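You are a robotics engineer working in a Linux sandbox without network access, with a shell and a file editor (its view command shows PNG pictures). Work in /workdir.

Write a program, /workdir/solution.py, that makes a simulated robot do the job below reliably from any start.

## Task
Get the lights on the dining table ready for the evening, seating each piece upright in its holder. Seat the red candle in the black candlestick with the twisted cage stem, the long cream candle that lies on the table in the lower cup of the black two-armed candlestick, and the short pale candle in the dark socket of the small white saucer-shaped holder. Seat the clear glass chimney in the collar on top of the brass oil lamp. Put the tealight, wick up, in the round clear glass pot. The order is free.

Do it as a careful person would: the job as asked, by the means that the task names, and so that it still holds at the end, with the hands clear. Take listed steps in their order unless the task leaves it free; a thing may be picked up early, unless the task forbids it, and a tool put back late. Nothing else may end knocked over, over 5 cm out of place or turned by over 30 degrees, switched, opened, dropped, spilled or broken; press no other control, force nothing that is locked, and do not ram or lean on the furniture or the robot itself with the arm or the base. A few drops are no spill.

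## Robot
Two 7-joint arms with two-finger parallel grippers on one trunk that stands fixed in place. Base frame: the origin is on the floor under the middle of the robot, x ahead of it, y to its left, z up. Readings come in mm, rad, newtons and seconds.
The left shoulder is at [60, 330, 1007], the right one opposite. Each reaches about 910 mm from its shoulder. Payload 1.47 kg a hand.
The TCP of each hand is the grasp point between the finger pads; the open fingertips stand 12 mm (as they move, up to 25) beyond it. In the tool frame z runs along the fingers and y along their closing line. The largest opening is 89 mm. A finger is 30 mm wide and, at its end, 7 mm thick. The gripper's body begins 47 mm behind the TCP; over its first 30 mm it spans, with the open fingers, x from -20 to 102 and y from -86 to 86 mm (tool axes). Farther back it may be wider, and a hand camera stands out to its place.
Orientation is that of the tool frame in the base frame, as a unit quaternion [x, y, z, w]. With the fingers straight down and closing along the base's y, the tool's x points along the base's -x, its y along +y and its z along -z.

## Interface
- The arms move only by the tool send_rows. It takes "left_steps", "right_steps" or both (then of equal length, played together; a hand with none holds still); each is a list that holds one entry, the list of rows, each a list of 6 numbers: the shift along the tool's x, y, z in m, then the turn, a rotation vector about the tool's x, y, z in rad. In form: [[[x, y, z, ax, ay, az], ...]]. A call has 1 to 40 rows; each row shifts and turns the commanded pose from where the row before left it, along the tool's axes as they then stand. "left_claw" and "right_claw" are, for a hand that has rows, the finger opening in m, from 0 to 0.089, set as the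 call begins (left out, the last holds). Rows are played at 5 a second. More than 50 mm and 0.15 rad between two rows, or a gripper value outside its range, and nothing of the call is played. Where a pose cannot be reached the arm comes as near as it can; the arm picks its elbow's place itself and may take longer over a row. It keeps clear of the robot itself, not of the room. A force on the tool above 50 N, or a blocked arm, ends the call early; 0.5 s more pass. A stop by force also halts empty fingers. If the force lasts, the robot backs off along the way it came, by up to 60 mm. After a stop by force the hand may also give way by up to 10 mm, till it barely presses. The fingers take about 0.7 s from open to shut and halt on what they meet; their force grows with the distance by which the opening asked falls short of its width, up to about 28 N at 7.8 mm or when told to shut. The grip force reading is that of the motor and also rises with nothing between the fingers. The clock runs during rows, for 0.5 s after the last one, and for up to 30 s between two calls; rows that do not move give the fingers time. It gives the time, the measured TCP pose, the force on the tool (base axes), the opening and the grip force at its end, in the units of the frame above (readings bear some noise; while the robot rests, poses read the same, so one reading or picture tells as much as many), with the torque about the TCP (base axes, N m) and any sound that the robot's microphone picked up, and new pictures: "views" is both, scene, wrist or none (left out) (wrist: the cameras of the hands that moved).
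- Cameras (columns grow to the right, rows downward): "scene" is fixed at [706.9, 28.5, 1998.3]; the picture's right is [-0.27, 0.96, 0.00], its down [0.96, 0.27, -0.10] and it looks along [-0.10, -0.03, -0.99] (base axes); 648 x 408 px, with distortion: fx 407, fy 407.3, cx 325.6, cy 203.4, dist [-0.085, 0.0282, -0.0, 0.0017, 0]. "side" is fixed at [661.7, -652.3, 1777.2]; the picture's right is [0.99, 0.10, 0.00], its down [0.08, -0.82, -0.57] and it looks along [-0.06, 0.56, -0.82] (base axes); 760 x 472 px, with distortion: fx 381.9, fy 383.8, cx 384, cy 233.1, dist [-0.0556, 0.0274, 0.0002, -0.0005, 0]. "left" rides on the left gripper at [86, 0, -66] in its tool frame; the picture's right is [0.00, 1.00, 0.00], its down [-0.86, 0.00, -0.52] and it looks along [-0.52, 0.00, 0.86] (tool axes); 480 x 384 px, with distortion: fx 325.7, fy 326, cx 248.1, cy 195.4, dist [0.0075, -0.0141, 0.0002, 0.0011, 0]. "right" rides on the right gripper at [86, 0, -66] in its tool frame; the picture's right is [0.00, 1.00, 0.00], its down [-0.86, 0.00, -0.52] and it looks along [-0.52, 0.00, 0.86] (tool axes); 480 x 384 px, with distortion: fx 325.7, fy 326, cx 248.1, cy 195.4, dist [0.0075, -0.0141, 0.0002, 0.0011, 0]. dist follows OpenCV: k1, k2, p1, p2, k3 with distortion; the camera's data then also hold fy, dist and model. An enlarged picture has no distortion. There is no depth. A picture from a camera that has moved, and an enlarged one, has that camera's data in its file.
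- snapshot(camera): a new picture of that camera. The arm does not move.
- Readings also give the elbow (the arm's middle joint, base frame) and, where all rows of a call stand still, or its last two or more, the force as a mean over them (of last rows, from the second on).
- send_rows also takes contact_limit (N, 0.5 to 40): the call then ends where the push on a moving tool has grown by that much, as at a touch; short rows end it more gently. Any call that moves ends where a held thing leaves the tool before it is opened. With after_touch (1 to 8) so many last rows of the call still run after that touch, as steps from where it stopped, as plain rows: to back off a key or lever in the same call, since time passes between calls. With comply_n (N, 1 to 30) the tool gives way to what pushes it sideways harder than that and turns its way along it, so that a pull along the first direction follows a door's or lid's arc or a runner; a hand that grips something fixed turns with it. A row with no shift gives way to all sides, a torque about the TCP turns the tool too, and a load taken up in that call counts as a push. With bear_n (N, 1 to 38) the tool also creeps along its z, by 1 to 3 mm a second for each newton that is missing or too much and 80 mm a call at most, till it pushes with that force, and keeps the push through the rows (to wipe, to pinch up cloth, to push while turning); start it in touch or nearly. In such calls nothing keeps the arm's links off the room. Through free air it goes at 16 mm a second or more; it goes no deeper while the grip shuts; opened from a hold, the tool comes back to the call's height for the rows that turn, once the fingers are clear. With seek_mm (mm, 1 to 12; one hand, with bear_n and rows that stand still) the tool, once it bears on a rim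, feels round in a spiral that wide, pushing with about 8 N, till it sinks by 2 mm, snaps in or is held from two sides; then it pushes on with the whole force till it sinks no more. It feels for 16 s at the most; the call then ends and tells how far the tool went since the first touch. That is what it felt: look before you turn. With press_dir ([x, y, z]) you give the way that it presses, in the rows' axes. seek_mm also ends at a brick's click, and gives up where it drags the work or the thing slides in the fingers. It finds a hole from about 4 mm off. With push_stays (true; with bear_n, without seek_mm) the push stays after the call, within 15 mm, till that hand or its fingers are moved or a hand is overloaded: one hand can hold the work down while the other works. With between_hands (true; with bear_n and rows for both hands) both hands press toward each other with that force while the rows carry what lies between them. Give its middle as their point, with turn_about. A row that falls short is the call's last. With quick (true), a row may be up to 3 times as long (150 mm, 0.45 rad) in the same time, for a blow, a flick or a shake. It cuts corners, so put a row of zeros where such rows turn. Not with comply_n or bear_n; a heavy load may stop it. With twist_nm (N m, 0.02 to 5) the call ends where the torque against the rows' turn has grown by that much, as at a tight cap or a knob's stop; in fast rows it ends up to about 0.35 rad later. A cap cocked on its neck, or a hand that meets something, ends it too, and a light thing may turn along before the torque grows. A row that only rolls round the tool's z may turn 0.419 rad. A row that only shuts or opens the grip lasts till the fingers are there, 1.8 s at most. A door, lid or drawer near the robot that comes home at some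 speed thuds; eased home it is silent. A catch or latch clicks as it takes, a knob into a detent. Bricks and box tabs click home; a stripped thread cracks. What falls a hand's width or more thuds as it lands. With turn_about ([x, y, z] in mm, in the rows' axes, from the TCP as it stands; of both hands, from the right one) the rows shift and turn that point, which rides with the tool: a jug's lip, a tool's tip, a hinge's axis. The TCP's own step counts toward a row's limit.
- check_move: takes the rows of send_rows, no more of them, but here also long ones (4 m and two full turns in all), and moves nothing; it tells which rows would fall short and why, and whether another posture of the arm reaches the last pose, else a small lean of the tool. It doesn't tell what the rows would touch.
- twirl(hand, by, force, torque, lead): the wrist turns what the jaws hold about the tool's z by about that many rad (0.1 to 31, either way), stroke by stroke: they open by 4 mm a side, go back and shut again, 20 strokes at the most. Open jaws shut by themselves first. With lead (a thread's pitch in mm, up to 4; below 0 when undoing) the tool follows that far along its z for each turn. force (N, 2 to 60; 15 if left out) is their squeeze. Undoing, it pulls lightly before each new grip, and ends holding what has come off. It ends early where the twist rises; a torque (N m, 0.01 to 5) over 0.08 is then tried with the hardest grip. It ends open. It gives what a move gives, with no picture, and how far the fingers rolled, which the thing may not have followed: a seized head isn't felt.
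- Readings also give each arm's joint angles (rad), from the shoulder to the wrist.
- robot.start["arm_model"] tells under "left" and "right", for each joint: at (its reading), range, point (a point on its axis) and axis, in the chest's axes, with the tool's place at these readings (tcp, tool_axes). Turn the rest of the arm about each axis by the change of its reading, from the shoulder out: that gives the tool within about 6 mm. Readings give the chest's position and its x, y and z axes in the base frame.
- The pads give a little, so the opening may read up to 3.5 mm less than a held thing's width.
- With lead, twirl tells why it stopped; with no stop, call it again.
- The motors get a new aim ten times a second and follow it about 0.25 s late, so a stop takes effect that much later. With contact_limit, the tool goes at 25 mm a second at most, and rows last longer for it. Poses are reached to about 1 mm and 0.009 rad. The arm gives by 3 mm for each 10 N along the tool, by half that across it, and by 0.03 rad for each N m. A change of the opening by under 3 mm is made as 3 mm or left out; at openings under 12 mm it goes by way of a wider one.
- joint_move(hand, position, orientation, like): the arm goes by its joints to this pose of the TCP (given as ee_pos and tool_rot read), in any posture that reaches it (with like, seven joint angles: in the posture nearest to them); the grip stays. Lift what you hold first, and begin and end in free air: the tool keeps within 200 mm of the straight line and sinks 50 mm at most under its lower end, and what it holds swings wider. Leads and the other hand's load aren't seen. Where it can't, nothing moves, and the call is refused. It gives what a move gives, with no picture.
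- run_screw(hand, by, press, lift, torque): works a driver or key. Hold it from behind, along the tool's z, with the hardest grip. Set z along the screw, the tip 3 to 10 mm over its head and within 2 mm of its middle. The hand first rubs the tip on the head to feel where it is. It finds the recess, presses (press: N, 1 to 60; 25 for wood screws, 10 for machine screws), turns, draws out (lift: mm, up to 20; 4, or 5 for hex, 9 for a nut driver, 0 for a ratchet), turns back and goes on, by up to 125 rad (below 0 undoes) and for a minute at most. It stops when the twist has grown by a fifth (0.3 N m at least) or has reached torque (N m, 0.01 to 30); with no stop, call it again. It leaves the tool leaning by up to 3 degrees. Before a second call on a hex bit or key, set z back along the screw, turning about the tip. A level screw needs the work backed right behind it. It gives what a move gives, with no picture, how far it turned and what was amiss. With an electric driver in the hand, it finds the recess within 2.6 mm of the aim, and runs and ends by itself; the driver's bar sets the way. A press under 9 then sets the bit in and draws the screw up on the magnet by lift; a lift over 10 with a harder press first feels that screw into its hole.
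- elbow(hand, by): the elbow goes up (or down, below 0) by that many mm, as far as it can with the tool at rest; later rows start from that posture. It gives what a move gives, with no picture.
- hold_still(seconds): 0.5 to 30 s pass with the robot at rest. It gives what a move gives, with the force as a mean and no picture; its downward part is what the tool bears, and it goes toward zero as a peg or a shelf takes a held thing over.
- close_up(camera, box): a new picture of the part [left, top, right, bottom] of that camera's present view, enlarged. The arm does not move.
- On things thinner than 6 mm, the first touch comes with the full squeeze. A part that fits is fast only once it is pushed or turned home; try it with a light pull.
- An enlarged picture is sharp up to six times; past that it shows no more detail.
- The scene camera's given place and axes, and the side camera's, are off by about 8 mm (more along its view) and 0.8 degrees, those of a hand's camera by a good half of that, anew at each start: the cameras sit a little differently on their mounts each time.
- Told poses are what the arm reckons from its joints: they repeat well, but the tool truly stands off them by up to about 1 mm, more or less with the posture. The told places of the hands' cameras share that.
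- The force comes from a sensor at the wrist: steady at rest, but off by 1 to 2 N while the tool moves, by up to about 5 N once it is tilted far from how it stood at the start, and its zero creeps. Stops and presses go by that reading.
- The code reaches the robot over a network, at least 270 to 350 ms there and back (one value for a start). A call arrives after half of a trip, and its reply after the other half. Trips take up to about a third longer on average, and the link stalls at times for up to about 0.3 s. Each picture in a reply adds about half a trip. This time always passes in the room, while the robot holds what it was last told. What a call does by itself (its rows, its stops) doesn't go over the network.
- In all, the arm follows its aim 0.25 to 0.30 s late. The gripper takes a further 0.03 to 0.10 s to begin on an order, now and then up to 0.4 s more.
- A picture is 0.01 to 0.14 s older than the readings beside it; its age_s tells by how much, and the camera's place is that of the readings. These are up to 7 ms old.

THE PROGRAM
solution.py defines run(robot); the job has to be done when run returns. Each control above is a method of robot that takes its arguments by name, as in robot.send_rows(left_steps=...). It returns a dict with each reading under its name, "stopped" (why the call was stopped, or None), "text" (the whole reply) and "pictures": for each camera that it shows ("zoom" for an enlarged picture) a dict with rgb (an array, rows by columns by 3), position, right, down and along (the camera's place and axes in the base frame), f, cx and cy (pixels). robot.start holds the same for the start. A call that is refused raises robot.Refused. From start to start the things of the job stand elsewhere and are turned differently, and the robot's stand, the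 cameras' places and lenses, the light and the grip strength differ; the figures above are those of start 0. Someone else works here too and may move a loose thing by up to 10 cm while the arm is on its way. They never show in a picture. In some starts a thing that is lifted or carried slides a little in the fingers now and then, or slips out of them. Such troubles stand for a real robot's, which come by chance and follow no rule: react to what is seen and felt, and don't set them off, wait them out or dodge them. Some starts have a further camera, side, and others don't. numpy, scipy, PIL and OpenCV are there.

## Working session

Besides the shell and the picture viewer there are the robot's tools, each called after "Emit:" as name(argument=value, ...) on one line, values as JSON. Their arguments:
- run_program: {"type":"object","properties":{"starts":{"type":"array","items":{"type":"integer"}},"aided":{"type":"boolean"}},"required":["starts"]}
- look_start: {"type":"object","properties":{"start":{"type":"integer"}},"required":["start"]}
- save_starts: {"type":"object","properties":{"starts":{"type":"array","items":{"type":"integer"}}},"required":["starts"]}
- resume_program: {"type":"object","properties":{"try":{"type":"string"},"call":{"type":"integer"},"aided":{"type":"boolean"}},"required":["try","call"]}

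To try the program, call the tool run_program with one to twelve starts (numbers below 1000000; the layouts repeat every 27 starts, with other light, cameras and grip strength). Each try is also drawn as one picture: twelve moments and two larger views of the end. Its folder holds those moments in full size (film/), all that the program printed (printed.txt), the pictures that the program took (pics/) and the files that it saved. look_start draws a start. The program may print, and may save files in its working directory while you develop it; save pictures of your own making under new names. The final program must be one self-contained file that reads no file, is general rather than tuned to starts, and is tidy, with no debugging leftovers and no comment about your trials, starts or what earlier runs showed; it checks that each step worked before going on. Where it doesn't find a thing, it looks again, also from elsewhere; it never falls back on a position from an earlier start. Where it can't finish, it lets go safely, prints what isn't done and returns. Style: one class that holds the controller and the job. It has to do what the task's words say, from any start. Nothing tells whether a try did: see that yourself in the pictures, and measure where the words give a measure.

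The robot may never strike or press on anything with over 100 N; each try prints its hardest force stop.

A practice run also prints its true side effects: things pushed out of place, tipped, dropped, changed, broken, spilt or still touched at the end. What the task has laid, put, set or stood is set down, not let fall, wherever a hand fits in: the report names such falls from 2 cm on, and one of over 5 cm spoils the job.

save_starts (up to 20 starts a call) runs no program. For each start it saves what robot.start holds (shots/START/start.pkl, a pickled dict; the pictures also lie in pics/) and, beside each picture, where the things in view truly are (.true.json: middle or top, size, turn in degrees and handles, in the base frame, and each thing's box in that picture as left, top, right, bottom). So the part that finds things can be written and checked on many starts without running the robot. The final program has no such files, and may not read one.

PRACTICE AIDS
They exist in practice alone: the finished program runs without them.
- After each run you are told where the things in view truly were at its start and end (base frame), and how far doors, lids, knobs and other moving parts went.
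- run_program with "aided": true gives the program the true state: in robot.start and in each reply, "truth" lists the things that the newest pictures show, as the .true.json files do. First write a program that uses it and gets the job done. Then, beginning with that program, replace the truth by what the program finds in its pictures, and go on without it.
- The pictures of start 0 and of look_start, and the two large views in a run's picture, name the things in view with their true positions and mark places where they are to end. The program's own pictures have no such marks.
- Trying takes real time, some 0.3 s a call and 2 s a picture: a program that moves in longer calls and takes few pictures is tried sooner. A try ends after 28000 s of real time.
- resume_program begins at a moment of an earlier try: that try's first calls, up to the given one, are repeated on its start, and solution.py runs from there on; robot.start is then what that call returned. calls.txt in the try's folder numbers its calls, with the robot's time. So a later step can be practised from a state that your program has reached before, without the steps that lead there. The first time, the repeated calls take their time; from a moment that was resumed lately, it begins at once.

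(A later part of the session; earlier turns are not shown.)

```bash
cd /workdir; cat > tab.py <<'E'
import json,pickle,sys
import numpy as np
def truth(i):
    s=pickle.load(open(f'shots/{i}/start.pkl','rb'))
    T={}
    for c in s['pictures']:
        for t in json.load(open(f'shots/{i}/pics/000_{c}.true.json'))['things']:
            n=t['name']; key=(n,tuple(t.get('centre',t.get('top'))))
            T[key]=t
    return s,T
if __name__=='__main__':
  for i in range(40):
    s,T=truth(i)
    print(i,' '.join(f"{k[0].split()[0][:4]}({k[1][0]:.0f},{k[1][1]:.0f},{k[1][2]:.0f}|{t['yaw']:.0f})" for k,t in T.items()))
  for i in range(40):
    s,T=truth(i)
    print(i,[(c,p['position'].round().tolist(),p['rgb'].shape[:2],p['f'],p['along'].round(2).tolist()) for c,p in s['pictures'].items() if c in('scene','side')], s['pictures']['left']['f'],s['pictures']['left']['rgb'].shape)
E
python3 tab.py
```

```text
0 spar(580,-20,770|180) twis(860,300,995|180) spar(660,-100,770|180) twin(834,118,1006|180) cand(590,345,770|180) cham(710,240,772|120) lamp(647,130,845|-56) lamp(740,0,900|180) teal(764,-450,767|3) glas(862,-274,768|130)
1 spar(580,30,770|180) twis(860,350,995|180) spar(660,-50,770|180) twin(834,168,1006|180) cand(590,395,770|180) cham(710,290,772|120) lamp(586,191,845|98) lamp(740,50,900|180) teal(574,-297,767|124) glas(871,-251,768|97)
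2 spar(580,-20,770|180) twis(860,300,995|180) spar(660,-100,770|180) twin(834,118,1006|180) cand(590,345,770|180) cham(710,240,772|120) lamp(693,115,845|-134) lamp(740,0,900|180) teal(599,-286,767|178) glas(801,-354,768|9)
3 spar(630,30,770|180) twis(910,350,995|180) spar(710,-50,770|180) twin(884,167,1006|180) cand(640,395,770|180) cham(760,290,772|120) lamp(722,174,845|99) lamp(790,50,900|180) teal(857,-319,767|-141) glas(860,-210,768|179)
4 spar(580,-20,770|180) twis(860,300,995|180) spar(660,-100,770|180) twin(834,118,1006|180) cand(590,345,770|180) cham(710,240,772|120) lamp(643,62,845|90) lamp(740,0,900|180) teal(809,-423,767|21) glas(818,-257,768|-10)
5 spar(580,-20,770|180) twis(860,300,995|180) spar(660,-100,770|180) twin(834,118,1006|180) cand(590,345,770|180) cham(710,240,772|120) lamp(557,147,845|-148) lamp(740,0,900|180) teal(715,-338,767|68) glas(860,-372,768|170)
6 spar(580,-20,770|-180) twis(860,300,995|-180) spar(660,-100,770|-180) twin(834,118,1006|180) cand(590,345,770|-180) cham(710,240,772|120) lamp(586,230,845|-172) lamp(740,0,900|180) teal(811,-431,767|-86) glas(793,-188,768|-69)
7 spar(580,-20,770|180) twis(860,300,995|180) spar(660,-100,770|180) twin(834,118,1006|180) cand(590,345,770|180) cham(710,240,772|120) lamp(740,109,845|-112) lamp(740,0,900|180) teal(788,-402,767|122) glas(895,-338,768|95)
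8 spar(630,-20,770|180) twis(910,300,995|180) spar(710,-100,770|180) twin(884,117,1006|180) cand(640,345,770|180) cham(760,240,772|120) lamp(604,219,845|-58) lamp(790,0,900|180) teal(850,-480,767|152) glas(784,-331,768|55)
9 spar(580,-70,770|180) twis(860,250,995|180) spar(660,-150,770|180) twin(834,68,1006|180) cand(590,295,770|180) cham(710,190,772|120) lamp(660,60,845|85) lamp(740,-50,900|180) teal(646,-418,767|133) glas(644,-317,768|-178)
10 spar(630,30,770|180) twis(910,350,995|180) spar(710,-50,770|180) twin(884,167,1006|180) cand(640,395,770|180) cham(760,290,772|120) lamp(790,163,845|-112) lamp(790,50,900|180) teal(793,-136,767|41) glas(887,-296,768|92)
11 spar(580,30,770|180) twis(860,350,995|180) spar(660,-50,770|180) twin(834,168,1006|180) cand(590,395,770|180) cham(710,290,772|120) lamp(690,152,845|59) lamp(740,50,900|180) teal(630,-227,767|77) glas(871,-250,768|34)
12 spar(580,30,770|180) twis(860,350,995|180) spar(660,-50,770|180) twin(834,168,1006|180) cand(590,395,770|180) cham(710,290,772|120) lamp(586,183,845|135) lamp(740,50,900|180) teal(660,-299,767|-120) glas(833,-163,768|153)
13 spar(580,-70,770|180) twis(860,250,995|180) spar(660,-150,770|180) twin(834,68,1006|180) cand(590,295,770|180) cham(710,190,772|120) lamp(544,87,845|76) lamp(740,-50,900|180) teal(606,-479,767|-97) glas(871,-384,768|-153)
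14 spar(580,-20,770|180) twis(860,300,995|180) spar(660,-100,770|180) twin(834,118,1006|180) cand(590,345,770|180) cham(710,240,772|120) lamp(553,188,845|-108) lamp(740,0,900|180) teal(897,-369,767|106) glas(820,-144,768|112)
15 spar(580,-120,770|180) twis(860,200,995|180) spar(660,-200,770|180) twin(834,18,1006|180) cand(590,245,770|180) cham(710,140,772|120) lamp(588,71,845|-171) lamp(740,-100,900|180) teal(646,-440,767|7) glas(947,-209,768|-5)
16 spar(580,-20,770|180) twis(860,300,995|180) spar(660,-100,770|180) twin(834,118,1006|180) cand(590,345,770|180) cham(710,240,772|120) lamp(657,99,845|-10) lamp(740,0,900|180) teal(693,-382,767|24) glas(811,-148,768|108)
17 spar(630,30,770|180) twis(910,350,995|180) spar(710,-50,770|180) twin(884,167,1006|180) cand(640,395,770|180) cham(760,290,772|120) lamp(659,182,845|-68) lamp(790,50,900|180) teal(697,-328,767|43) glas(831,-229,768|-74)
18 spar(580,-20,770|-180) twis(860,300,995|-180) spar(660,-100,770|-180) twin(834,118,1006|180) cand(590,345,770|-180) cham(710,240,772|120) lamp(701,110,845|10) lamp(740,0,900|180) teal(557,-351,767|-51) glas(807,-389,768|-150)
19 spar(580,-20,770|180) twis(860,300,995|180) spar(660,-100,770|180) twin(834,118,1006|180) cand(590,345,770|180) cham(710,240,772|120) lamp(657,104,845|-143) lamp(740,0,900|180) teal(618,-451,767|27) glas(820,-251,768|98)
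20 spar(630,-70,770|180) twis(910,250,995|180) spar(710,-150,770|180) twin(884,67,1006|180) cand(640,295,770|180) cham(760,190,772|120) lamp(680,86,845|70) lamp(790,-50,900|180) teal(686,-377,767|-5) glas(863,-372,768|105)
21 spar(580,-70,770|180) twis(860,250,995|180) spar(660,-150,770|180) twin(834,68,1006|180) cand(590,295,770|180) cham(710,190,772|120) lamp(724,69,845|-33) lamp(740,-50,900|180) teal(585,-456,767|-56) glas(844,-292,768|132)
22 spar(630,30,770|-180) twis(910,350,995|-180) spar(710,-50,770|-180) twin(884,168,1006|180) cand(640,395,770|-180) cham(760,290,772|120) lamp(760,168,845|170) lamp(790,50,900|180) teal(613,-307,767|140) glas(911,-177,768|139)
23 spar(580,-20,770|180) twis(860,300,995|180) spar(660,-100,770|180) twin(834,118,1006|180) cand(590,345,770|180) cham(710,240,772|120) lamp(572,207,845|22) lamp(740,0,900|180) teal(612,-210,767|-23) glas(831,-377,768|38)
24 spar(580,30,770|180) twis(860,350,995|180) spar(660,-50,770|180) twin(834,168,1006|180) cand(590,395,770|180) cham(710,290,772|120) lamp(584,245,845|-102) lamp(740,50,900|180) teal(581,-232,767|88) glas(861,-228,768|-154)
25 spar(630,30,770|180) twis(910,350,995|180) spar(710,-50,770|180) twin(884,167,1006|180) cand(640,395,770|180) cham(760,290,772|120) lamp(604,190,845|-67) lamp(790,50,900|180) teal(760,-100,767|137) glas(910,-293,768|-125)
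26 spar(580,-70,770|180) twis(860,250,995|180) spar(660,-150,770|180) twin(834,68,1006|180) cand(590,295,770|180) cham(710,190,772|120) lamp(723,68,845|28) lamp(740,-50,900|180) teal(768,-398,767|80) glas(658,-358,768|15)
27 spar(580,-20,770|180) twis(860,300,995|180) spar(660,-100,770|180) twin(834,118,1006|180) cand(590,345,770|180) cham(710,240,772|120) lamp(647,130,845|-56) lamp(740,0,900|180) teal(764,-450,767|3) glas(862,-274,768|130)
28 spar(580,30,770|180) twis(860,350,995|180) spar(660,-50,770|180) twin(834,168,1006|180) cand(590,395,770|180) cham(710,290,772|120) lamp(586,191,845|98) lamp(740,50,900|180) teal(574,-297,767|124) glas(871,-251,768|97)
29 spar(580,-20,770|180) twis(860,300,995|180) spar(660,-100,770|180) twin(834,118,1006|180) cand(590,345,770|180) cham(710,240,772|120) lamp(693,115,845|-134) lamp(740,0,900|180) teal(599,-286,767|178) glas(801,-354,768|9)
30 spar(630,30,770|180) twis(910,350,995|180) spar(710,-50,770|180) twin(884,167,1006|180) cand(640,395,770|180) cham(760,290,772|120) lamp(722,174,845|99) lamp(790,50,900|180) teal(857,-319,767|-141) glas(860,-210,768|179)
31 spar(580,-20,770|180) twis(860,300,995|180) spar(660,-100,770|180) twin(834,118,1006|180) cand(590,345,770|180) cham(710,240,772|120) lamp(643,62,845|90) lamp(740,0,900|180) teal(809,-423,767|21) glas(818,-257,768|-10)
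32 spar(580,-20,770|180) twis(860,300,995|180) spar(660,-100,770|180) twin(834,118,1006|180) cand(590,345,770|180) cham(710,240,772|120) lamp(557,147,845|-148) lamp(740,0,900|180) teal(715,-338,767|68) glas(860,-372,768|170)
33 spar(580,-20,770|180) twis(860,300,995|180) spar(660,-100,770|180) twin(834,118,1006|180) cand(590,345,770|180) cham(710,240,772|120) lamp(586,230,845|-172) lamp(740,0,900|180) teal(811,-431,767|-86) glas(793,-188,768|-69)
34 spar(580,-20,770|-180) twis(860,300,995|-180) spar(660,-100,770|-180) twin(834,118,1006|180) cand(590,345,770|-180) cham(710,240,772|120) lamp(740,109,845|-112) lamp(740,0,900|180) teal(788,-402,767|122) glas(895,-338,768|95)
35 spar(630,-20,770|180) twis(910,300,995|180) spar(710,-100,770|180) twin(884,117,1006|180) cand(640,345,770|180) cham(760,240,772|120) lamp(604,219,845|-58) lamp(790,0,900|180) teal(850,-480,767|152) glas(784,-331,768|55)
36 spar(580,-70,770|-180) twis(860,250,995|-180) spar(660,-150,770|-180) twin(834,68,1006|180) cand(590,295,770|-180) cham(710,190,772|120) lamp(660,60,845|85) lamp(740,-50,900|180) teal(646,-418,767|133) glas(644,-317,768|-178)
37 spar(630,30,770|180) twis(910,350,995|180) spar(710,-50,770|180) twin(884,167,1006|180) cand(640,395,770|180) cham(760,290,772|120) lamp(790,163,845|-112) lamp(790,50,900|180) teal(793,-136,767|41) glas(887,-296,768|92)
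38 spar(580,30,770|180) twis(860,350,995|180) spar(660,-50,770|180) twin(834,168,1006|180) cand(590,395,770|180) cham(710,290,772|120) lamp(690,152,845|59) lamp(740,50,900|180) teal(630,-227,767|77) glas(871,-250,768|34)
39 spar(580,30,770|180) twis(860,350,995|180) spar(660,-50,770|180) twin(834,168,1006|180) cand(590,395,770|180) cham(710,290,772|120) lamp(586,183,845|135) lamp(740,50,900|180) teal(660,-299,767|-120) glas(833,-163,768|153)
0 [('scene', [707.0, 28.0, 1998.0], (408, 648), 407.0, [-0.1, -0.03, -0.99]), ('side', [662.0, -652.0, 1777.0], (472, 760), 381.9, [-0.06, 0.56, -0.82])] 325.7 (384, 480, 3)
1 [('scene', [799.0, 262.0, 1896.0], (408, 648), 352.9, [-0.17, -0.21, -0.96]), ('side', [700.0, -677.0, 1549.0], (472, 760), 413.4, [-0.08, 0.74, -0.66])] 325.7 (384, 480, 3)
2 [('scene', [741.0, 56.0, 1966.0], (408, 648), 328.9, [-0.16, -0.09, -0.98]), ('side', [919.0, -668.0, 1605.0], (472, 760), 357.9, [-0.33, 0.65, -0.68])] 325.7 (384, 480, 3)
3 [('scene', [637.0, -66.0, 1959.0], (408, 648), 402.3, [0.07, 0.14, -0.99]), ('side', [698.0, -681.0, 1612.0], (472, 760), 394.5, [-0.13, 0.68, -0.72])] 325.7 (384, 480, 3)
4 [('scene', [829.0, -6.0, 2000.0], (408, 648), 394.8, [-0.31, -0.01, -0.95]), ('side', [1015.0, -1002.0, 1840.0], (472, 760), 485.4, [-0.3, 0.7, -0.65])] 325.7 (384, 480, 3)
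5 [('scene', [613.0, 229.0, 1933.0], (408, 648), 365.0, [-0.02, -0.24, -0.97]), ('side', [630.0, -633.0, 1724.0], (472, 760), 405.2, [-0.02, 0.59, -0.81])] 325.7 (384, 480, 3)
6 [('scene', [730.0, 60.0, 1999.0], (408, 648), 355.0, [-0.15, -0.07, -0.99]), ('side', [120.0, -561.0, 1713.0], (472, 760), 598.8, [0.5, 0.51, -0.7])] 325.7 (384, 480, 3)
7 [('scene', [645.0, 81.0, 1946.0], (408, 648), 388.8, [-0.02, -0.09, -1.0]), ('side', [516.0, -713.0, 1622.0], (472, 760), 462.1, [0.17, 0.65, -0.74])] 325.7 (384, 480, 3)
8 [('scene', [635.0, 21.0, 2041.0], (408, 648), 401.4, [0.0, -0.03, -1.0]), ('side', [1196.0, -562.0, 1675.0], (472, 760), 373.9, [-0.47, 0.5, -0.73])] 325.7 (384, 480, 3)
9 [('scene', [558.0, -107.0, 1950.0], (408, 648), 394.2, [0.02, 0.09, -1.0]), ('side', [1038.0, 260.0, 1773.0], (472, 760), 377.5, [-0.52, -0.27, -0.81])] 325.7 (384, 480, 3)
10 [('scene', [661.0, -11.0, 1956.0], (408, 648), 325.3, [0.01, 0.09, -1.0]), ('side', [489.0, -644.0, 1626.0], (472, 760), 512.4, [0.23, 0.66, -0.71])] 325.7 (384, 480, 3)
11 [('scene', [384.0, 313.0, 2224.0], (408, 648), 447.7, [0.21, -0.16, -0.96]), ('side', [1277.0, -737.0, 1723.0], (472, 760), 540.0, [-0.49, 0.61, -0.62])] 325.7 (384, 480, 3)
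12 [('scene', [790.0, 216.0, 1859.0], (408, 648), 322.4, [-0.21, -0.16, -0.96]), ('side', [786.0, -531.0, 1652.0], (472, 760), 392.6, [-0.22, 0.6, -0.77])] 325.7 (384, 480, 3)
13 [('scene', [621.0, 35.0, 1981.0], (408, 648), 287.5, [-0.1, -0.11, -0.99]), ('side', [756.0, 724.0, 1531.0], (472, 760), 378.7, [-0.22, -0.76, -0.61])] 325.7 (384, 480, 3)
14 [('scene', [467.0, 214.0, 1975.0], (408, 648), 403.3, [0.15, -0.1, -0.98]), ('side', [514.0, -758.0, 1632.0], (472, 760), 521.0, [0.13, 0.7, -0.71])] 325.7 (384, 480, 3)
15 [('scene', [577.0, 89.0, 1886.0], (408, 648), 331.6, [0.07, -0.1, -0.99]), ('side', [876.0, -788.0, 1498.0], (472, 760), 395.1, [-0.24, 0.76, -0.61])] 325.7 (384, 480, 3)
16 [('scene', [429.0, 36.0, 1918.0], (408, 648), 506.5, [0.18, -0.01, -0.98]), ('side', [704.0, -765.0, 1511.0], (472, 760), 382.7, [-0.15, 0.76, -0.63])] 325.7 (384, 480, 3)
17 [('scene', [758.0, -0.0, 1932.0], (408, 648), 316.9, [-0.11, 0.13, -0.98]), ('side', [570.0, 847.0, 1484.0], (472, 760), 438.1, [0.06, -0.77, -0.63])] 325.7 (384, 480, 3)
18 [('scene', [704.0, 78.0, 1998.0], (408, 648), 327.8, [-0.1, -0.11, -0.99]), ('side', [1107.0, -956.0, 1801.0], (472, 760), 509.3, [-0.37, 0.67, -0.64])] 325.7 (384, 480, 3)
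19 [('scene', [805.0, -77.0, 1948.0], (408, 648), 360.1, [-0.25, 0.13, -0.96]), ('side', [948.0, -1043.0, 1758.0], (472, 760), 532.7, [-0.24, 0.75, -0.62])] 325.7 (384, 480, 3)
20 [('scene', [767.0, 232.0, 1922.0], (408, 648), 345.0, [-0.15, -0.25, -0.95]), ('side', [1036.0, 676.0, 1495.0], (472, 760), 423.2, [-0.45, -0.7, -0.56])] 325.7 (384, 480, 3)
21 [('scene', [688.0, -180.0, 1962.0], (408, 648), 307.5, [-0.05, 0.23, -0.97]), ('side', [701.0, -780.0, 1628.0], (472, 760), 365.6, [-0.12, 0.71, -0.69])] 325.7 (384, 480, 3)
22 [('scene', [874.0, 169.0, 1878.0], (408, 648), 312.9, [-0.27, -0.14, -0.95]), ('side', [347.0, 799.0, 1444.0], (472, 760), 462.7, [0.37, -0.72, -0.58])] 325.7 (384, 480, 3)
23 [('scene', [732.0, 298.0, 1962.0], (408, 648), 370.2, [-0.16, -0.25, -0.96]), ('side', [88.0, -1298.0, 2085.0], (472, 760), 598.8, [0.31, 0.7, -0.64])] 325.7 (384, 480, 3)
24 [('scene', [690.0, 219.0, 1976.0], (408, 648), 378.6, [-0.07, -0.16, -0.99]), ('side', [404.0, -676.0, 1563.0], (472, 760), 525.2, [0.26, 0.7, -0.66])] 325.7 (384, 480, 3)
25 [('scene', [681.0, 385.0, 1903.0], (408, 648), 372.4, [-0.1, -0.31, -0.95]), ('side', [798.0, -730.0, 1522.0], (472, 760), 386.6, [-0.16, 0.75, -0.64])] 325.7 (384, 480, 3)
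26 [('scene', [870.0, -62.0, 1936.0], (408, 648), 388.8, [-0.38, 0.03, -0.92]), ('side', [559.0, -789.0, 1596.0], (472, 760), 484.0, [0.01, 0.7, -0.71])] 325.7 (384, 480, 3)
27 [('scene', [616.0, 51.0, 1992.0], (408, 648), 405.9, [-0.0, -0.04, -1.0]), ('side', [1199.0, -891.0, 1828.0], (472, 760), 502.9, [-0.4, 0.64, -0.66])] 325.7 (384, 480, 3)
28 [('scene', [363.0, 195.0, 1885.0], (408, 648), 357.9, [0.28, -0.11, -0.95]), ('side', [470.0, -623.0, 1603.0], (472, 760), 444.7, [0.21, 0.64, -0.74])] 325.7 (384, 480, 3)
29 [('scene', [703.0, 330.0, 1874.0], (408, 648), 361.8, [-0.13, -0.31, -0.94]), ('side', [984.0, -616.0, 1582.0], (472, 760), 374.0, [-0.36, 0.62, -0.7])] 325.7 (384, 480, 3)
30 [('scene', [922.0, 250.0, 1890.0], (408, 648), 341.6, [-0.28, -0.2, -0.94]), ('side', [924.0, -617.0, 1607.0], (472, 760), 363.8, [-0.29, 0.64, -0.71])] 325.7 (384, 480, 3)
31 [('scene', [798.0, 91.0, 1979.0], (408, 648), 344.9, [-0.23, -0.1, -0.97]), ('side', [526.0, -1015.0, 1907.0], (472, 760), 598.8, [0.06, 0.68, -0.73])] 325.7 (384, 480, 3)
32 [('scene', [679.0, 156.0, 1964.0], (408, 648), 374.6, [-0.06, -0.15, -0.99]), ('side', [768.0, -633.0, 1726.0], (472, 760), 374.7, [-0.17, 0.57, -0.8])] 325.7 (384, 480, 3)
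33 [('scene', [640.0, 191.0, 1984.0], (408, 648), 403.5, [-0.06, -0.13, -0.99]), ('side', [1158.0, -772.0, 1961.0], (472, 760), 479.9, [-0.37, 0.56, -0.75])] 325.7 (384, 480, 3)
34 [('scene', [727.0, -91.0, 1950.0], (408, 648), 281.0, [-0.06, 0.14, -0.99]), ('side', [385.0, -634.0, 1676.0], (472, 760), 500.6, [0.32, 0.58, -0.75])] 325.7 (384, 480, 3)
35 [('scene', [603.0, 223.0, 2011.0], (408, 648), 406.7, [-0.03, -0.2, -0.98]), ('side', [904.0, -820.0, 1617.0], (472, 760), 355.4, [-0.27, 0.68, -0.68])] 325.7 (384, 480, 3)
36 [('scene', [747.0, 247.0, 1861.0], (408, 648), 317.9, [-0.23, -0.23, -0.94]), ('side', [208.0, -940.0, 1802.0], (472, 760), 598.8, [0.24, 0.68, -0.69])] 325.7 (384, 480, 3)
37 [('scene', [633.0, 177.0, 1959.0], (408, 648), 316.2, [0.08, -0.14, -0.99]), ('side', [725.0, -688.0, 1592.0], (472, 760), 392.7, [-0.1, 0.72, -0.69])] 325.7 (384, 480, 3)
38 [('scene', [635.0, 217.0, 1911.0], (408, 648), 386.4, [-0.02, -0.17, -0.99]), ('side', [955.0, 1076.0, 1720.0], (472, 760), 598.8, [-0.28, -0.74, -0.61])] 325.7 (384, 480, 3)
39 [('scene', [642.0, -2.0, 1934.0], (408, 648), 340.4, [0.02, 0.15, -0.99]), ('side', [301.0, -854.0, 1836.0], (472, 760), 598.8, [0.24, 0.67, -0.7])] 325.7 (384, 480, 3)
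```

```bash
cd /workdir; mkdir -p v; cat > mont.py <<'E'
import pickle,cv2,numpy as np,sys
def load(i): return pickle.load(open(f'shots/{i}/start.pkl','rb'))
def grid(ims,n):
    h=max(i.shape[0] for i in ims); w=max(i.shape[1] for i in ims)
    ims=[cv2.copyMakeBorder(i,0,h-i.shape[0],0,w-i.shape[1],cv2.BORDER_CONSTANT) for i in ims]
    while len(ims)%n: ims.append(np.zeros_like(ims[0]))
    return np.vstack([np.hstack(ims[k:k+n]) for k in range(0,len(ims),n)])
if __name__=='__main__':
    cam=sys.argv[1]; ids=list(map(int,sys.argv[2:]))
    ims=[]
    for i in ids:
        im=np.ascontiguousarray(load(i)['pictures'][cam]['rgb'][...,::-1]); cv2.putText(im,str(i),(5,20),0,0.7,(0,255,255),2); ims.append(im)
    cv2.imwrite('v/m.png',grid(ims,3))
E
python3 mont.py scene 1 2 3 4 5 6 7 8 9; cp v/m.png v/m1.png; python3 mont.py side 1 7 9 13 17 22; cp v/m.png v/m2.png
```

```text
(no output)
```

View /workdir/v/m1.png

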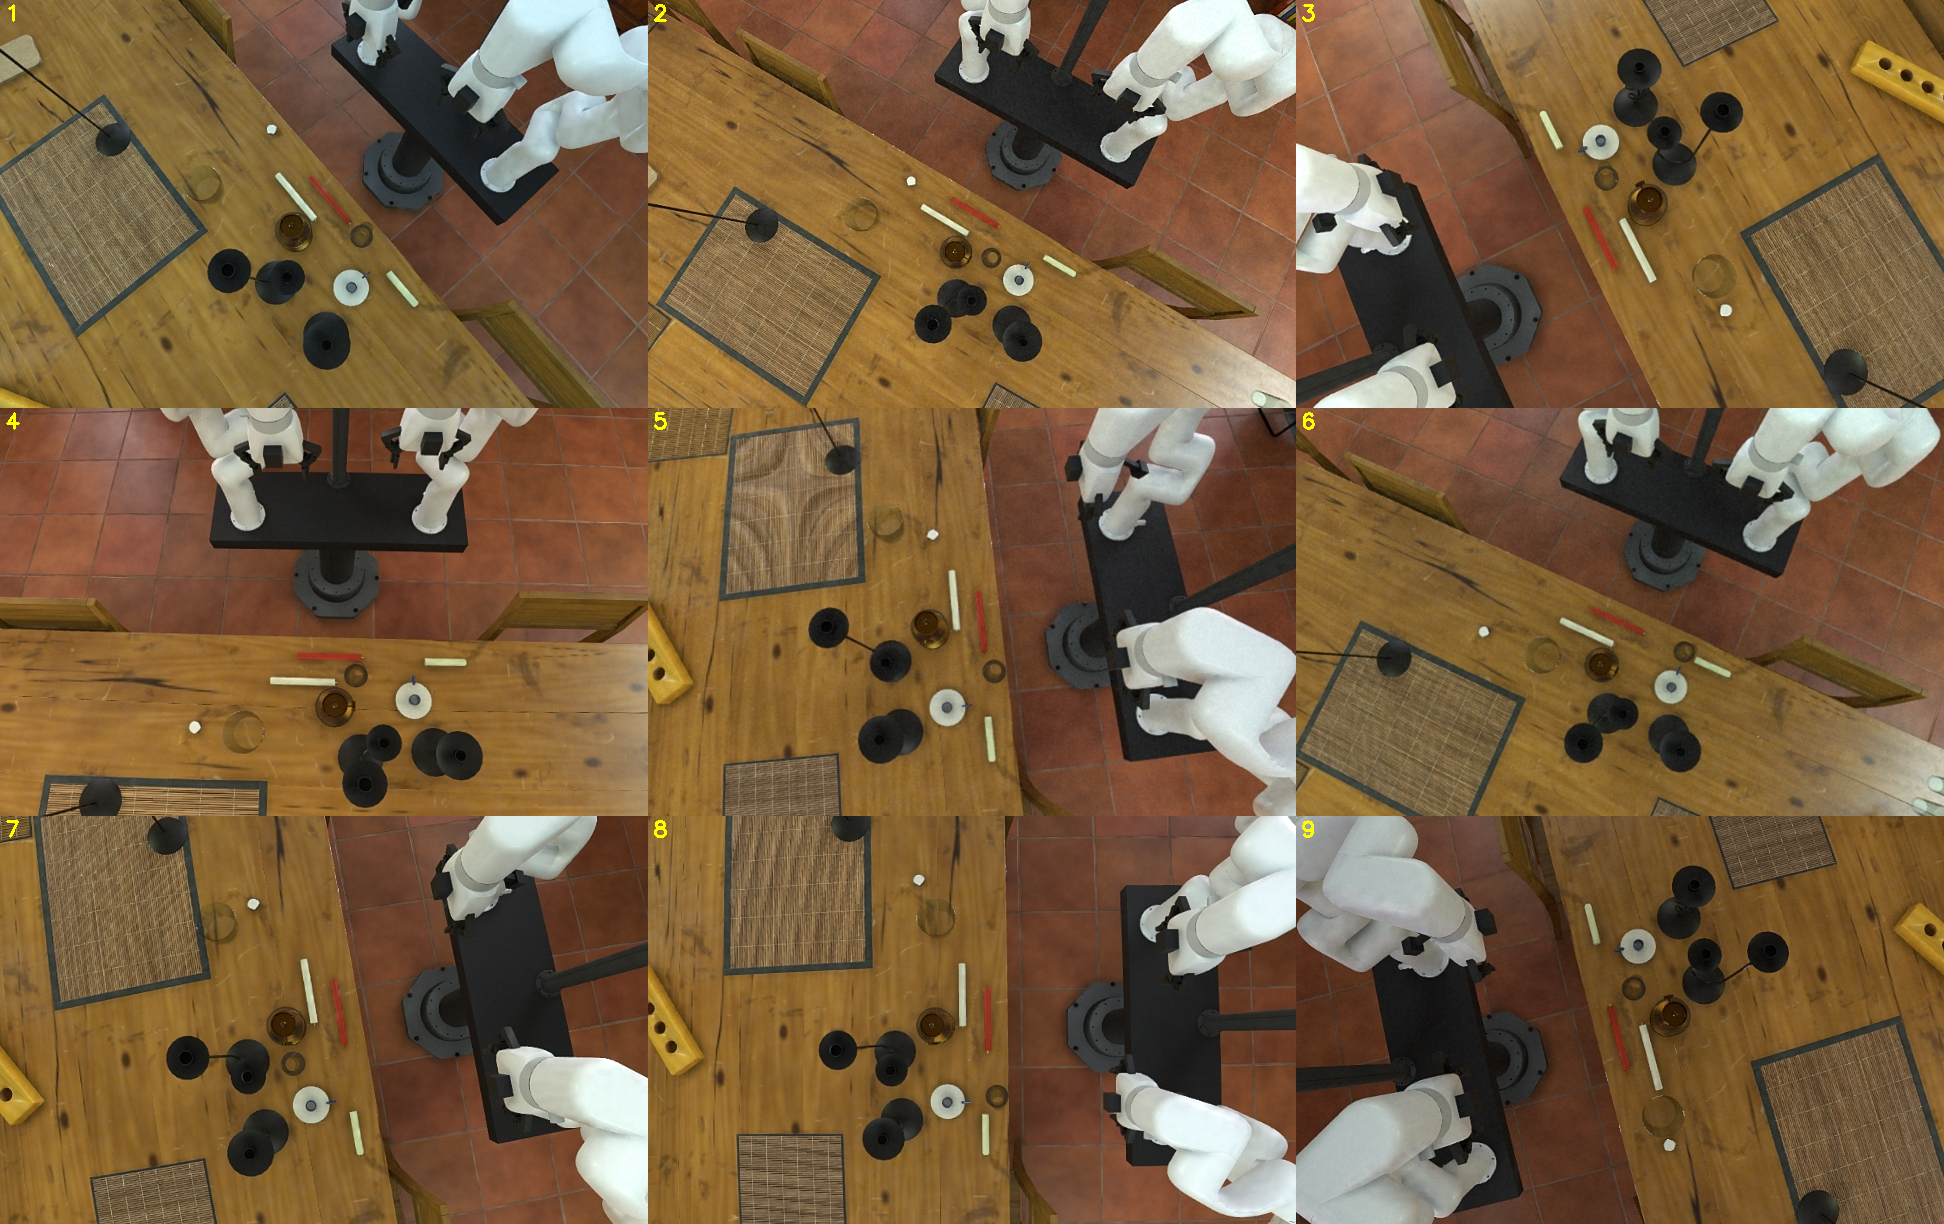

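View /workdir/v/m2.png

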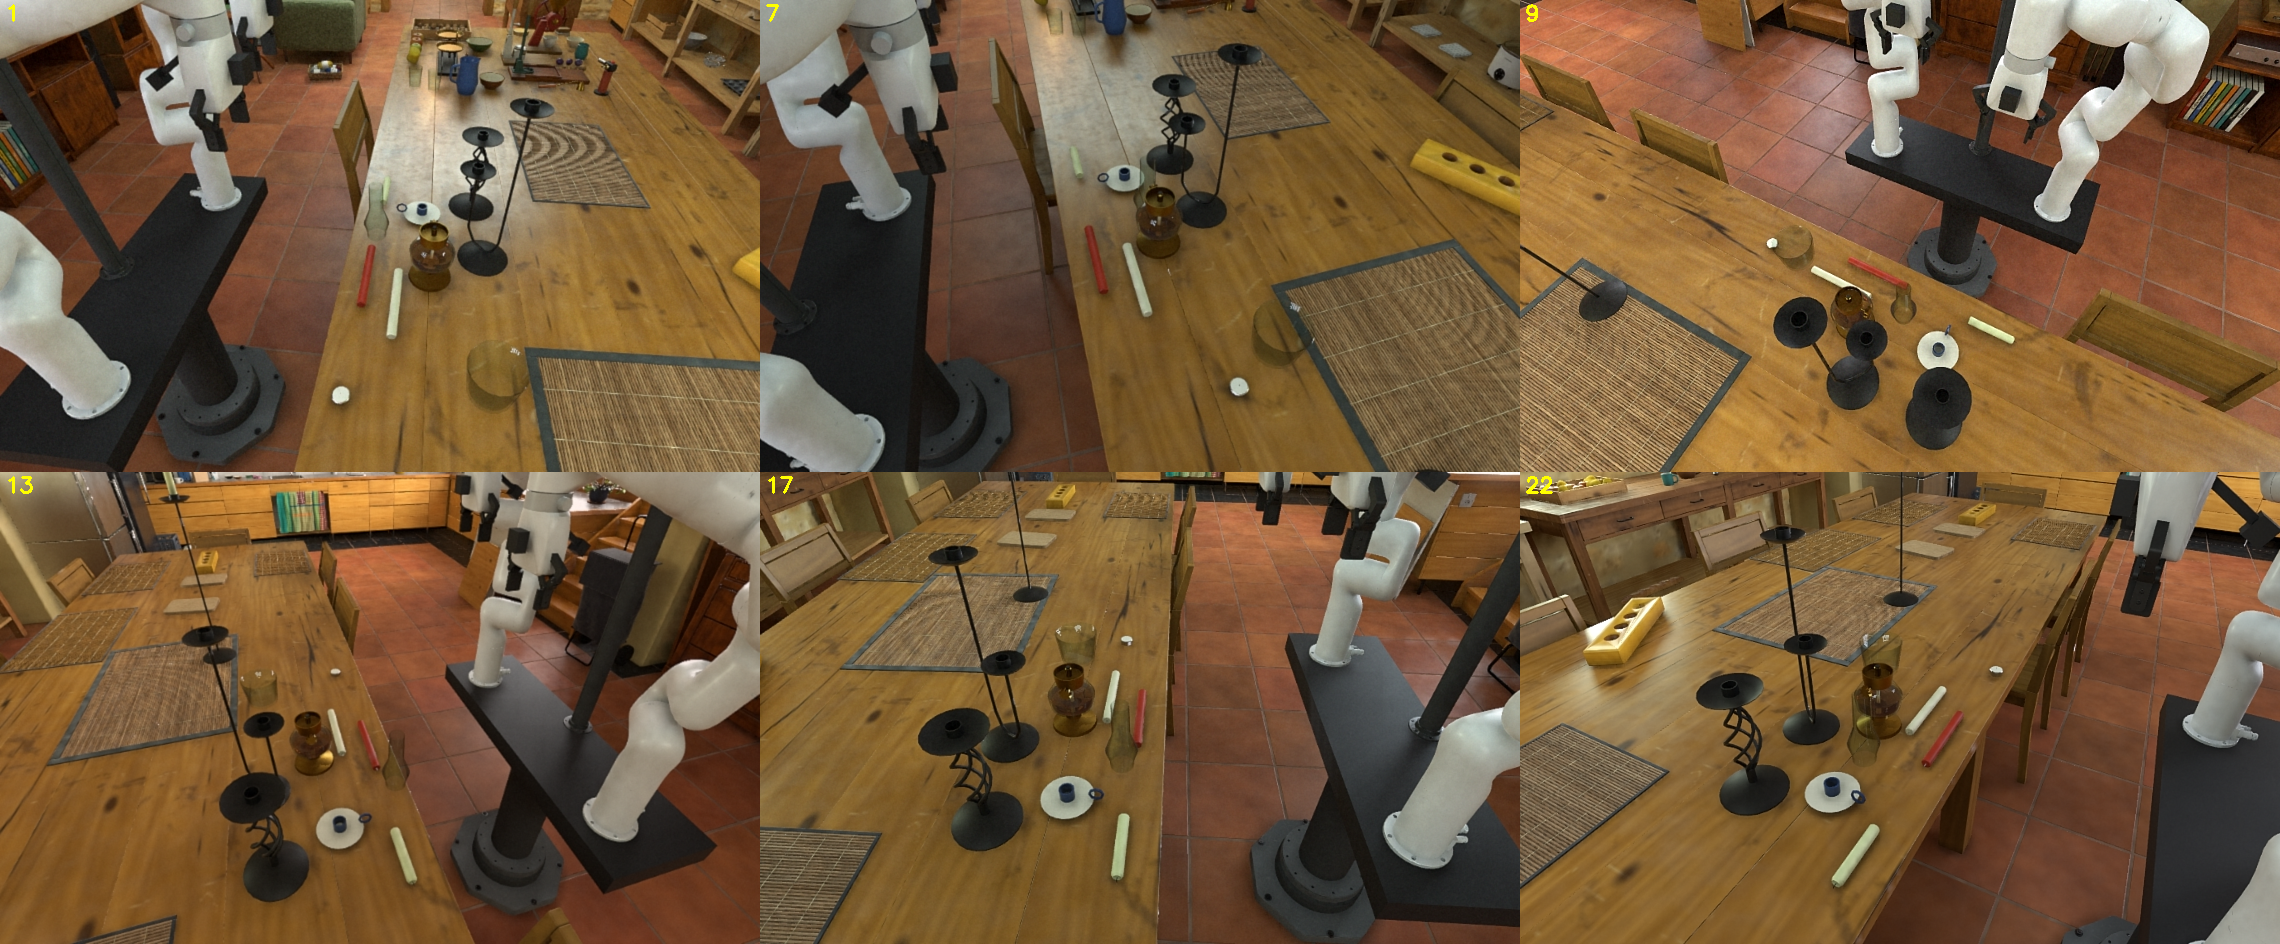

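```bash
cd /workdir; cat > base.py <<'E'
import numpy as np, pickle
from scipy.spatial.transform import Rotation as Rot
def unit(v):
    v=np.asarray(v,float); return v/np.linalg.norm(v)
def frame(z,x):
    z=unit(z); x=np.asarray(x,float); x=unit(x-z*(x@z)); return np.column_stack([x,np.cross(z,x),z])
class Arm:
    def __init__(s,m,chest=(0,0,1007.)):
        s.at=np.array(m['at']); s.rng=np.array(m['range']); s.pt=np.array(m['point'])+chest; s.ax=np.array(m['axis']); s.ax/=np.linalg.norm(s.ax,axis=1)[:,None]
        s.tcp=np.array(m['tcp'])+chest; s.R=np.array(m['tool_axes']).T
    def fk(s,q):
        R=np.eye(3); t=np.zeros(3); P=[];A=[]
        for i in range(7):
            P.append(R@s.pt[i]+t); A.append(R@s.ax[i])
            r=Rot.from_rotvec(s.ax[i]*(q[i]-s.at[i])).as_matrix()
            t=t+R@(s.pt[i]-r@s.pt[i]); R=R@r
        return R@s.tcp+t,R@s.R,np.array(P),np.array(A)
    def ik(s,p,R,q0,n=80):
        q=np.array(q0,float)
        for k in range(n):
            a,B,P,A=s.fk(q)
            e=np.r_[(p-a)/300,Rot.from_matrix(R@B.T).as_rotvec()]
            if np.linalg.norm(e)<1e-3: return q,True
            J=np.vstack([np.cross(A,a-P).T/300,A.T])
            d=J.T@np.linalg.solve(J@J.T+1e-3*np.eye(6),e)
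            d*=min(1,0.3/np.abs(d).max())
            q=np.clip(q+d,s.rng[:,0]+.03,s.rng[:,1]-.03)
        return q,False
class Ex:
    def __init__(s,robot):
        s.r=robot; s.last=robot.start; s.n=0; s.log=[]
    def pose(s,h):
        return np.array(s.last[h+'_ee_pos'],float),Rot.from_quat(s.last[h+'_tool_rot']).as_matrix()
    def rows(s,p0,R0,p,R,step=45,turn=.14):
        rv=Rot.from_matrix(R0.T@R).as_rotvec()
        n=max(1,int(np.ceil(max(np.linalg.norm(p-p0)/step,np.linalg.norm(rv)/turn))))
        out=[];Rc=R0
        for k in range(n):
            out.append([*(Rc.T@(p-p0)/n/1000),*(rv/n)]); Rc=Rc@Rot.from_rotvec(rv/n).as_matrix()
        return [[float(v) for v in r] for r in out]
    def go(s,h,p,R=None,claw=None,step=45,turn=.14,**kw):
        p0,R0=s.pose(h); p=np.array(p,float)
        if R is None: R=R0
        rows=s.rows(p0,R0,p,R,step,turn)
        for k in range(0,len(rows),40):
            a={h+'_steps':[rows[k:k+40]]}
            if claw is not None: a[h+'_claw']=claw/1000
            s.last=s.r.send_rows(**a,**kw)
            if s.last['stopped']: break
        p1,R1=s.pose(h)
        print('go',h,p.round(1),'err',(p1-p).round(1),round(Rot.from_matrix(R1.T@R).magnitude(),4),'q',s.last[h+'_joint angles'],'F',s.last[h+'_contact_force'],'gap',s.last[h+'_finger_gap'],s.last[h+'_gripper_force'],'t',s.last['t'],s.last['stopped'])
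        return s.last
    def jm(s,h,p,R,like=None):
        kw={} if like is None else {'like':[float(v) for v in like]}
        s.last=s.r.joint_move(hand=h,position=[float(v) for v in p],orientation=Rot.from_matrix(R).as_quat().tolist(),**kw)
        print('jm',h,np.round(p),s.last[h+'_ee_pos'],s.last[h+'_joint angles'],s.last['t'],s.last['stopped'])
    def keep(s,name,rep):
        pickle.dump(dict(rep,last={k:v for k,v in s.last.items() if k!='pictures'}),open(f'{name}.pkl','wb'))
    def snap(s,c,name):
        rep=s.r.snapshot(camera=c); s.keep(name,rep); return rep
    def zoom(s,c,box,name):
        rep=s.r.close_up(camera=c,box=[int(b) for b in box]); s.keep(name,rep); return rep
    def view(s,h,target,along,down,dist):
        along=unit(along); down=np.array(down,float); down=unit(down-along*(down@along))
        C=np.column_stack([np.cross(down,along),down,along])
        M=np.array([[0,1,0],[-.8563,0,-.5165],[-.5165,0,.8563]]).T
        R=C@M.T
        return np.array(target)-along*dist-R@np.array([86,0,-66.]),R
E
cat > solution.py <<'E'
import sys; sys.path.insert(0,'/workdir')
from base import *
def run(robot):
    e=Ex(robot)
    r=e.zoom('scene',[240,170,460,370],'z_scene'); print(r['text']); print({k:(v if k!='rgb' else v.shape) for k,v in r['pictures']['zoom'].items()})
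    r=e.zoom('side',[360,100,560,320],'z_side'); print({k:(v if k!='rgb' else v.shape) for k,v in r['pictures']['zoom'].items()})
    r=e.zoom('side',[420,290,540,370],'z_side2'); print({k:(v if k!='rgb' else v.shape) for k,v in r['pictures']['zoom'].items()})
    r=e.snap('left','s0'); print(r['text'],r.keys())
    r=e.zoom('left',[0,0,480,384],'z_left'); print({k:(v if k!='rgb' else v.shape) for k,v in r['pictures']['zoom'].items()})
    D=frame([0,0,-1],[-1,0,0])
    e.go('right',[400,-330,1200],D)
    e.go('left',[450,250,1150],D); e.snap('left','l1')
    for n,t,al,d in [('cham',[710,240,780],[1,0,-1.2],300),('twist',[860,300,1000],[1,0,-1],260),('twin',[834,118,1010],[1,-.2,-1],260),('lampA',[740,0,900],[1,-.3,-1.2],330)]:
        p,R=e.view('left',t,al,[0,0,-1],d); e.go('left',p,R); e.snap('left',n); e.zoom('left',[120,70,360,310],n+'_z')
    e.go('left',[430,330,1150],D)
    for n,t,al,d in [('pot',[862,-274,790],[1,0,-1.2],300),('pot2',[862,-274,790],[1,0,-.6],300),('tea',[764,-450,770],[1,0,-1.6],260),('lampB',[740,0,860],[.6,1,-.7],330),('cream',[660,-100,770],[.6,0,-1],330)]:
        p,R=e.view('right',t,al,[0,0,-1],d); e.go('right',p,R); e.snap('right',n); e.zoom('right',[120,70,360,310],n+'_z')
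    print(e.last['text'])
E
```

```text
(no output)
```

Emit:
run_program(starts=[0], aided=true)

```text
start 0: the program ran to its end; ended at 29 s after 36 calls; force stops 0; side effects: none; picture: runs/003_start0/film.png
truly, at the start (base frame, mm): spare candle middle [580.0, -20.0, 770.0], turned 180.0 degrees; twisted candlestick socket top [860.0, 300.0, 995.0], turned 180.0 degrees; spare candle middle [660.0, -100.0, 770.0], turned 180.0 degrees; twin candlestick low socket top [834.0, 118.0, 1006.0], turned 180.0 degrees; candle middle [590.0, 345.0, 770.0], turned 180.0 degrees; chamberstick socket top [710.0, 240.0, 772.0], turned 120.0 degrees; lamp chimney middle [647.0, 130.0, 845.0], turned -56.0 degrees; lamp gallery top [740.0, 0.0, 900.0], turned 180.0 degrees; tealight middle [764.0, -450.0, 767.0], turned 3.0 degrees; glass pot top [862.0, -274.0, 768.0], turned 130.0 degrees
truly, at the end (base frame, mm): spare candle middle [580.0, -20.0, 770.0], turned 180.0 degrees; twisted candlestick socket top [860.0, 300.0, 995.0], turned 180.0 degrees; spare candle middle [660.0, -100.0, 770.0], turned 180.0 degrees; twin candlestick low socket top [834.0, 118.0, 1006.0], turned 180.0 degrees; candle middle [590.0, 345.0, 770.0], turned 180.0 degrees; chamberstick socket top [710.0, 240.0, 772.0], turned 120.0 degrees; lamp chimney middle [647.0, 130.0, 845.0], turned -56.0 degrees; lamp gallery top [740.0, 0.0, 900.0], turned 180.0 degrees; tealight middle [764.0, -450.0, 767.0], turned 3.0 degrees; glass pot top [862.0, -274.0, 768.0], turned 130.0 degrees
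truly, parts that move: lamp wick wheel turns from 0 (shut) to 90 (open) degrees: 0 at the start, 0 to 0 on the way, 0 at the end
.382, -1.225, -1.023, 2.075, -1.566, 2.368, -3.06] F [0.4, -0.1, 0.2] gap 88.9 0.1 t 9.2 None
go left [ 719.6  300.  1084.5] err [-228.3  -54.   -35. ] 1.8492 q [2.382, -1.223, -1.023, 2.073, -1.564, 2.368, -3.06] F [0.6, 0.0, 0.3] gap 88.9 0.1 t 11.1 None
go left [ 695.5  145.7 1093.1] err [-203.9   99.4  -44.7] 2.0073 q [2.354, -1.176, -1.042, 2.073, -1.532, 2.318, -3.06] F [0.2, -0.2, 0.3] gap 88.9 0.1 t 12.9 None
go left [ 567.4   51.8 1046.9] err [-75.8 193.2   1.6] 2.0887 q [2.354, -1.178, -1.04, 2.073, -1.532, 2.318, -3.06] F [0.1, -0.1, 0.2] gap 88.9 0.1 t 14.8 None
go left [ 430.  330. 1150.] err [-0.4 -0.1  0.7] 0.0082 q [2.056, -1.262, -0.7, 1.723, -0.991, 2.309, -2.131] F [0.0, 0.2, -0.6] gap 88.9 0.0 t 18.4 None
go right [ 704.2 -274.   917.6] err [-203.3  -35.6  188.6] 2.1012 q [2.339, -1.292, -0.846, 1.904, -1.588, 2.505, -3.06] F [-0.5, 0.5, 0.7] gap 88.9 0.0 t 20.8 None
go right [ 671.  -274.   858.5] err [-170.5  -37.4  247.5] 2.1177 q [2.335, -1.288, -0.85, 1.904, -1.587, 2.505, -3.06] F [-0.3, 0.0, 0.1] gap 88.9 0.1 t 22.6 None
go right [ 646.2 -450.   883.9] err [-145.7  138.6  222.1] 2.1049 q [2.335, -1.288, -0.85, 1.904, -1.587, 2.505, -3.06] F [-0.3, 0.1, 0.2] gap 88.9 0.0 t 24.4 None
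go right [ 628.5 -185.9  944. ] err [-128.  -125.5  162. ] 2.8917 q [2.335, -1.288, -0.85, 1.904, -1.587, 2.505, -3.06] F [-0.1, 0.0, 0.2] gap 88.9 0.0 t 26.3 None
go right [ 508.2 -100.   946.1] err [  -7.9 -210.3  157.7] 2.1035 q [2.339, -1.288, -0.857, 1.901, -1.581, 2.506, -3.058] F [0.1, -0.4, 0.2] gap 88.9 0.0 t 28.1 None
t: 28.1
left_ee_pos: [429.5, 330.1, 1150.7]
left_tool_rot: [0.001, 1.0, 0.002, 0.004]
left_contact_force: [-0.1, 0.1, 0.0]
left_wrist_torque: [0.0, -0.02, 0.0]
left_finger_gap: 88.9
left_gripper_force: 0.1
left_joint angles: [2.056, -1.26, -0.7, 1.723, -0.991, 2.309, -2.135]
left_elbow: [213.8, 549.9, 1135.1]
right_ee_pos: [500.3, -310.3, 1103.8]
right_tool_rot: [-0.406, 0.868, -0.288, -0.003]
right_contact_force: [0.1, -0.4, 0.2]
right_wrist_torque: [0.06, 0.01, 0.01]
right_finger_gap: 88.9
right_gripper_force: 0.0
right_joint angles: [2.339, -1.288, -0.857, 1.901, -1.581, 2.506, -3.058]
right_elbow: [277.0, -497.9, 1121.9]
right hand out of reach, approached as far as the arm can: row 1 (row 1: joint 7 at its end (1 is at the shoulder); short by 15.0 mm and 0.122 rad)
right joints allow a turn about the tool's z of: [6.109, 0.0]
chest position: [0.0, 0.1, 1007.1]
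chest axes: [[1.0, 0.0, 0.0], [0.0, 1.0, 0.0], [0.0, 0.0, 1.0]]
```

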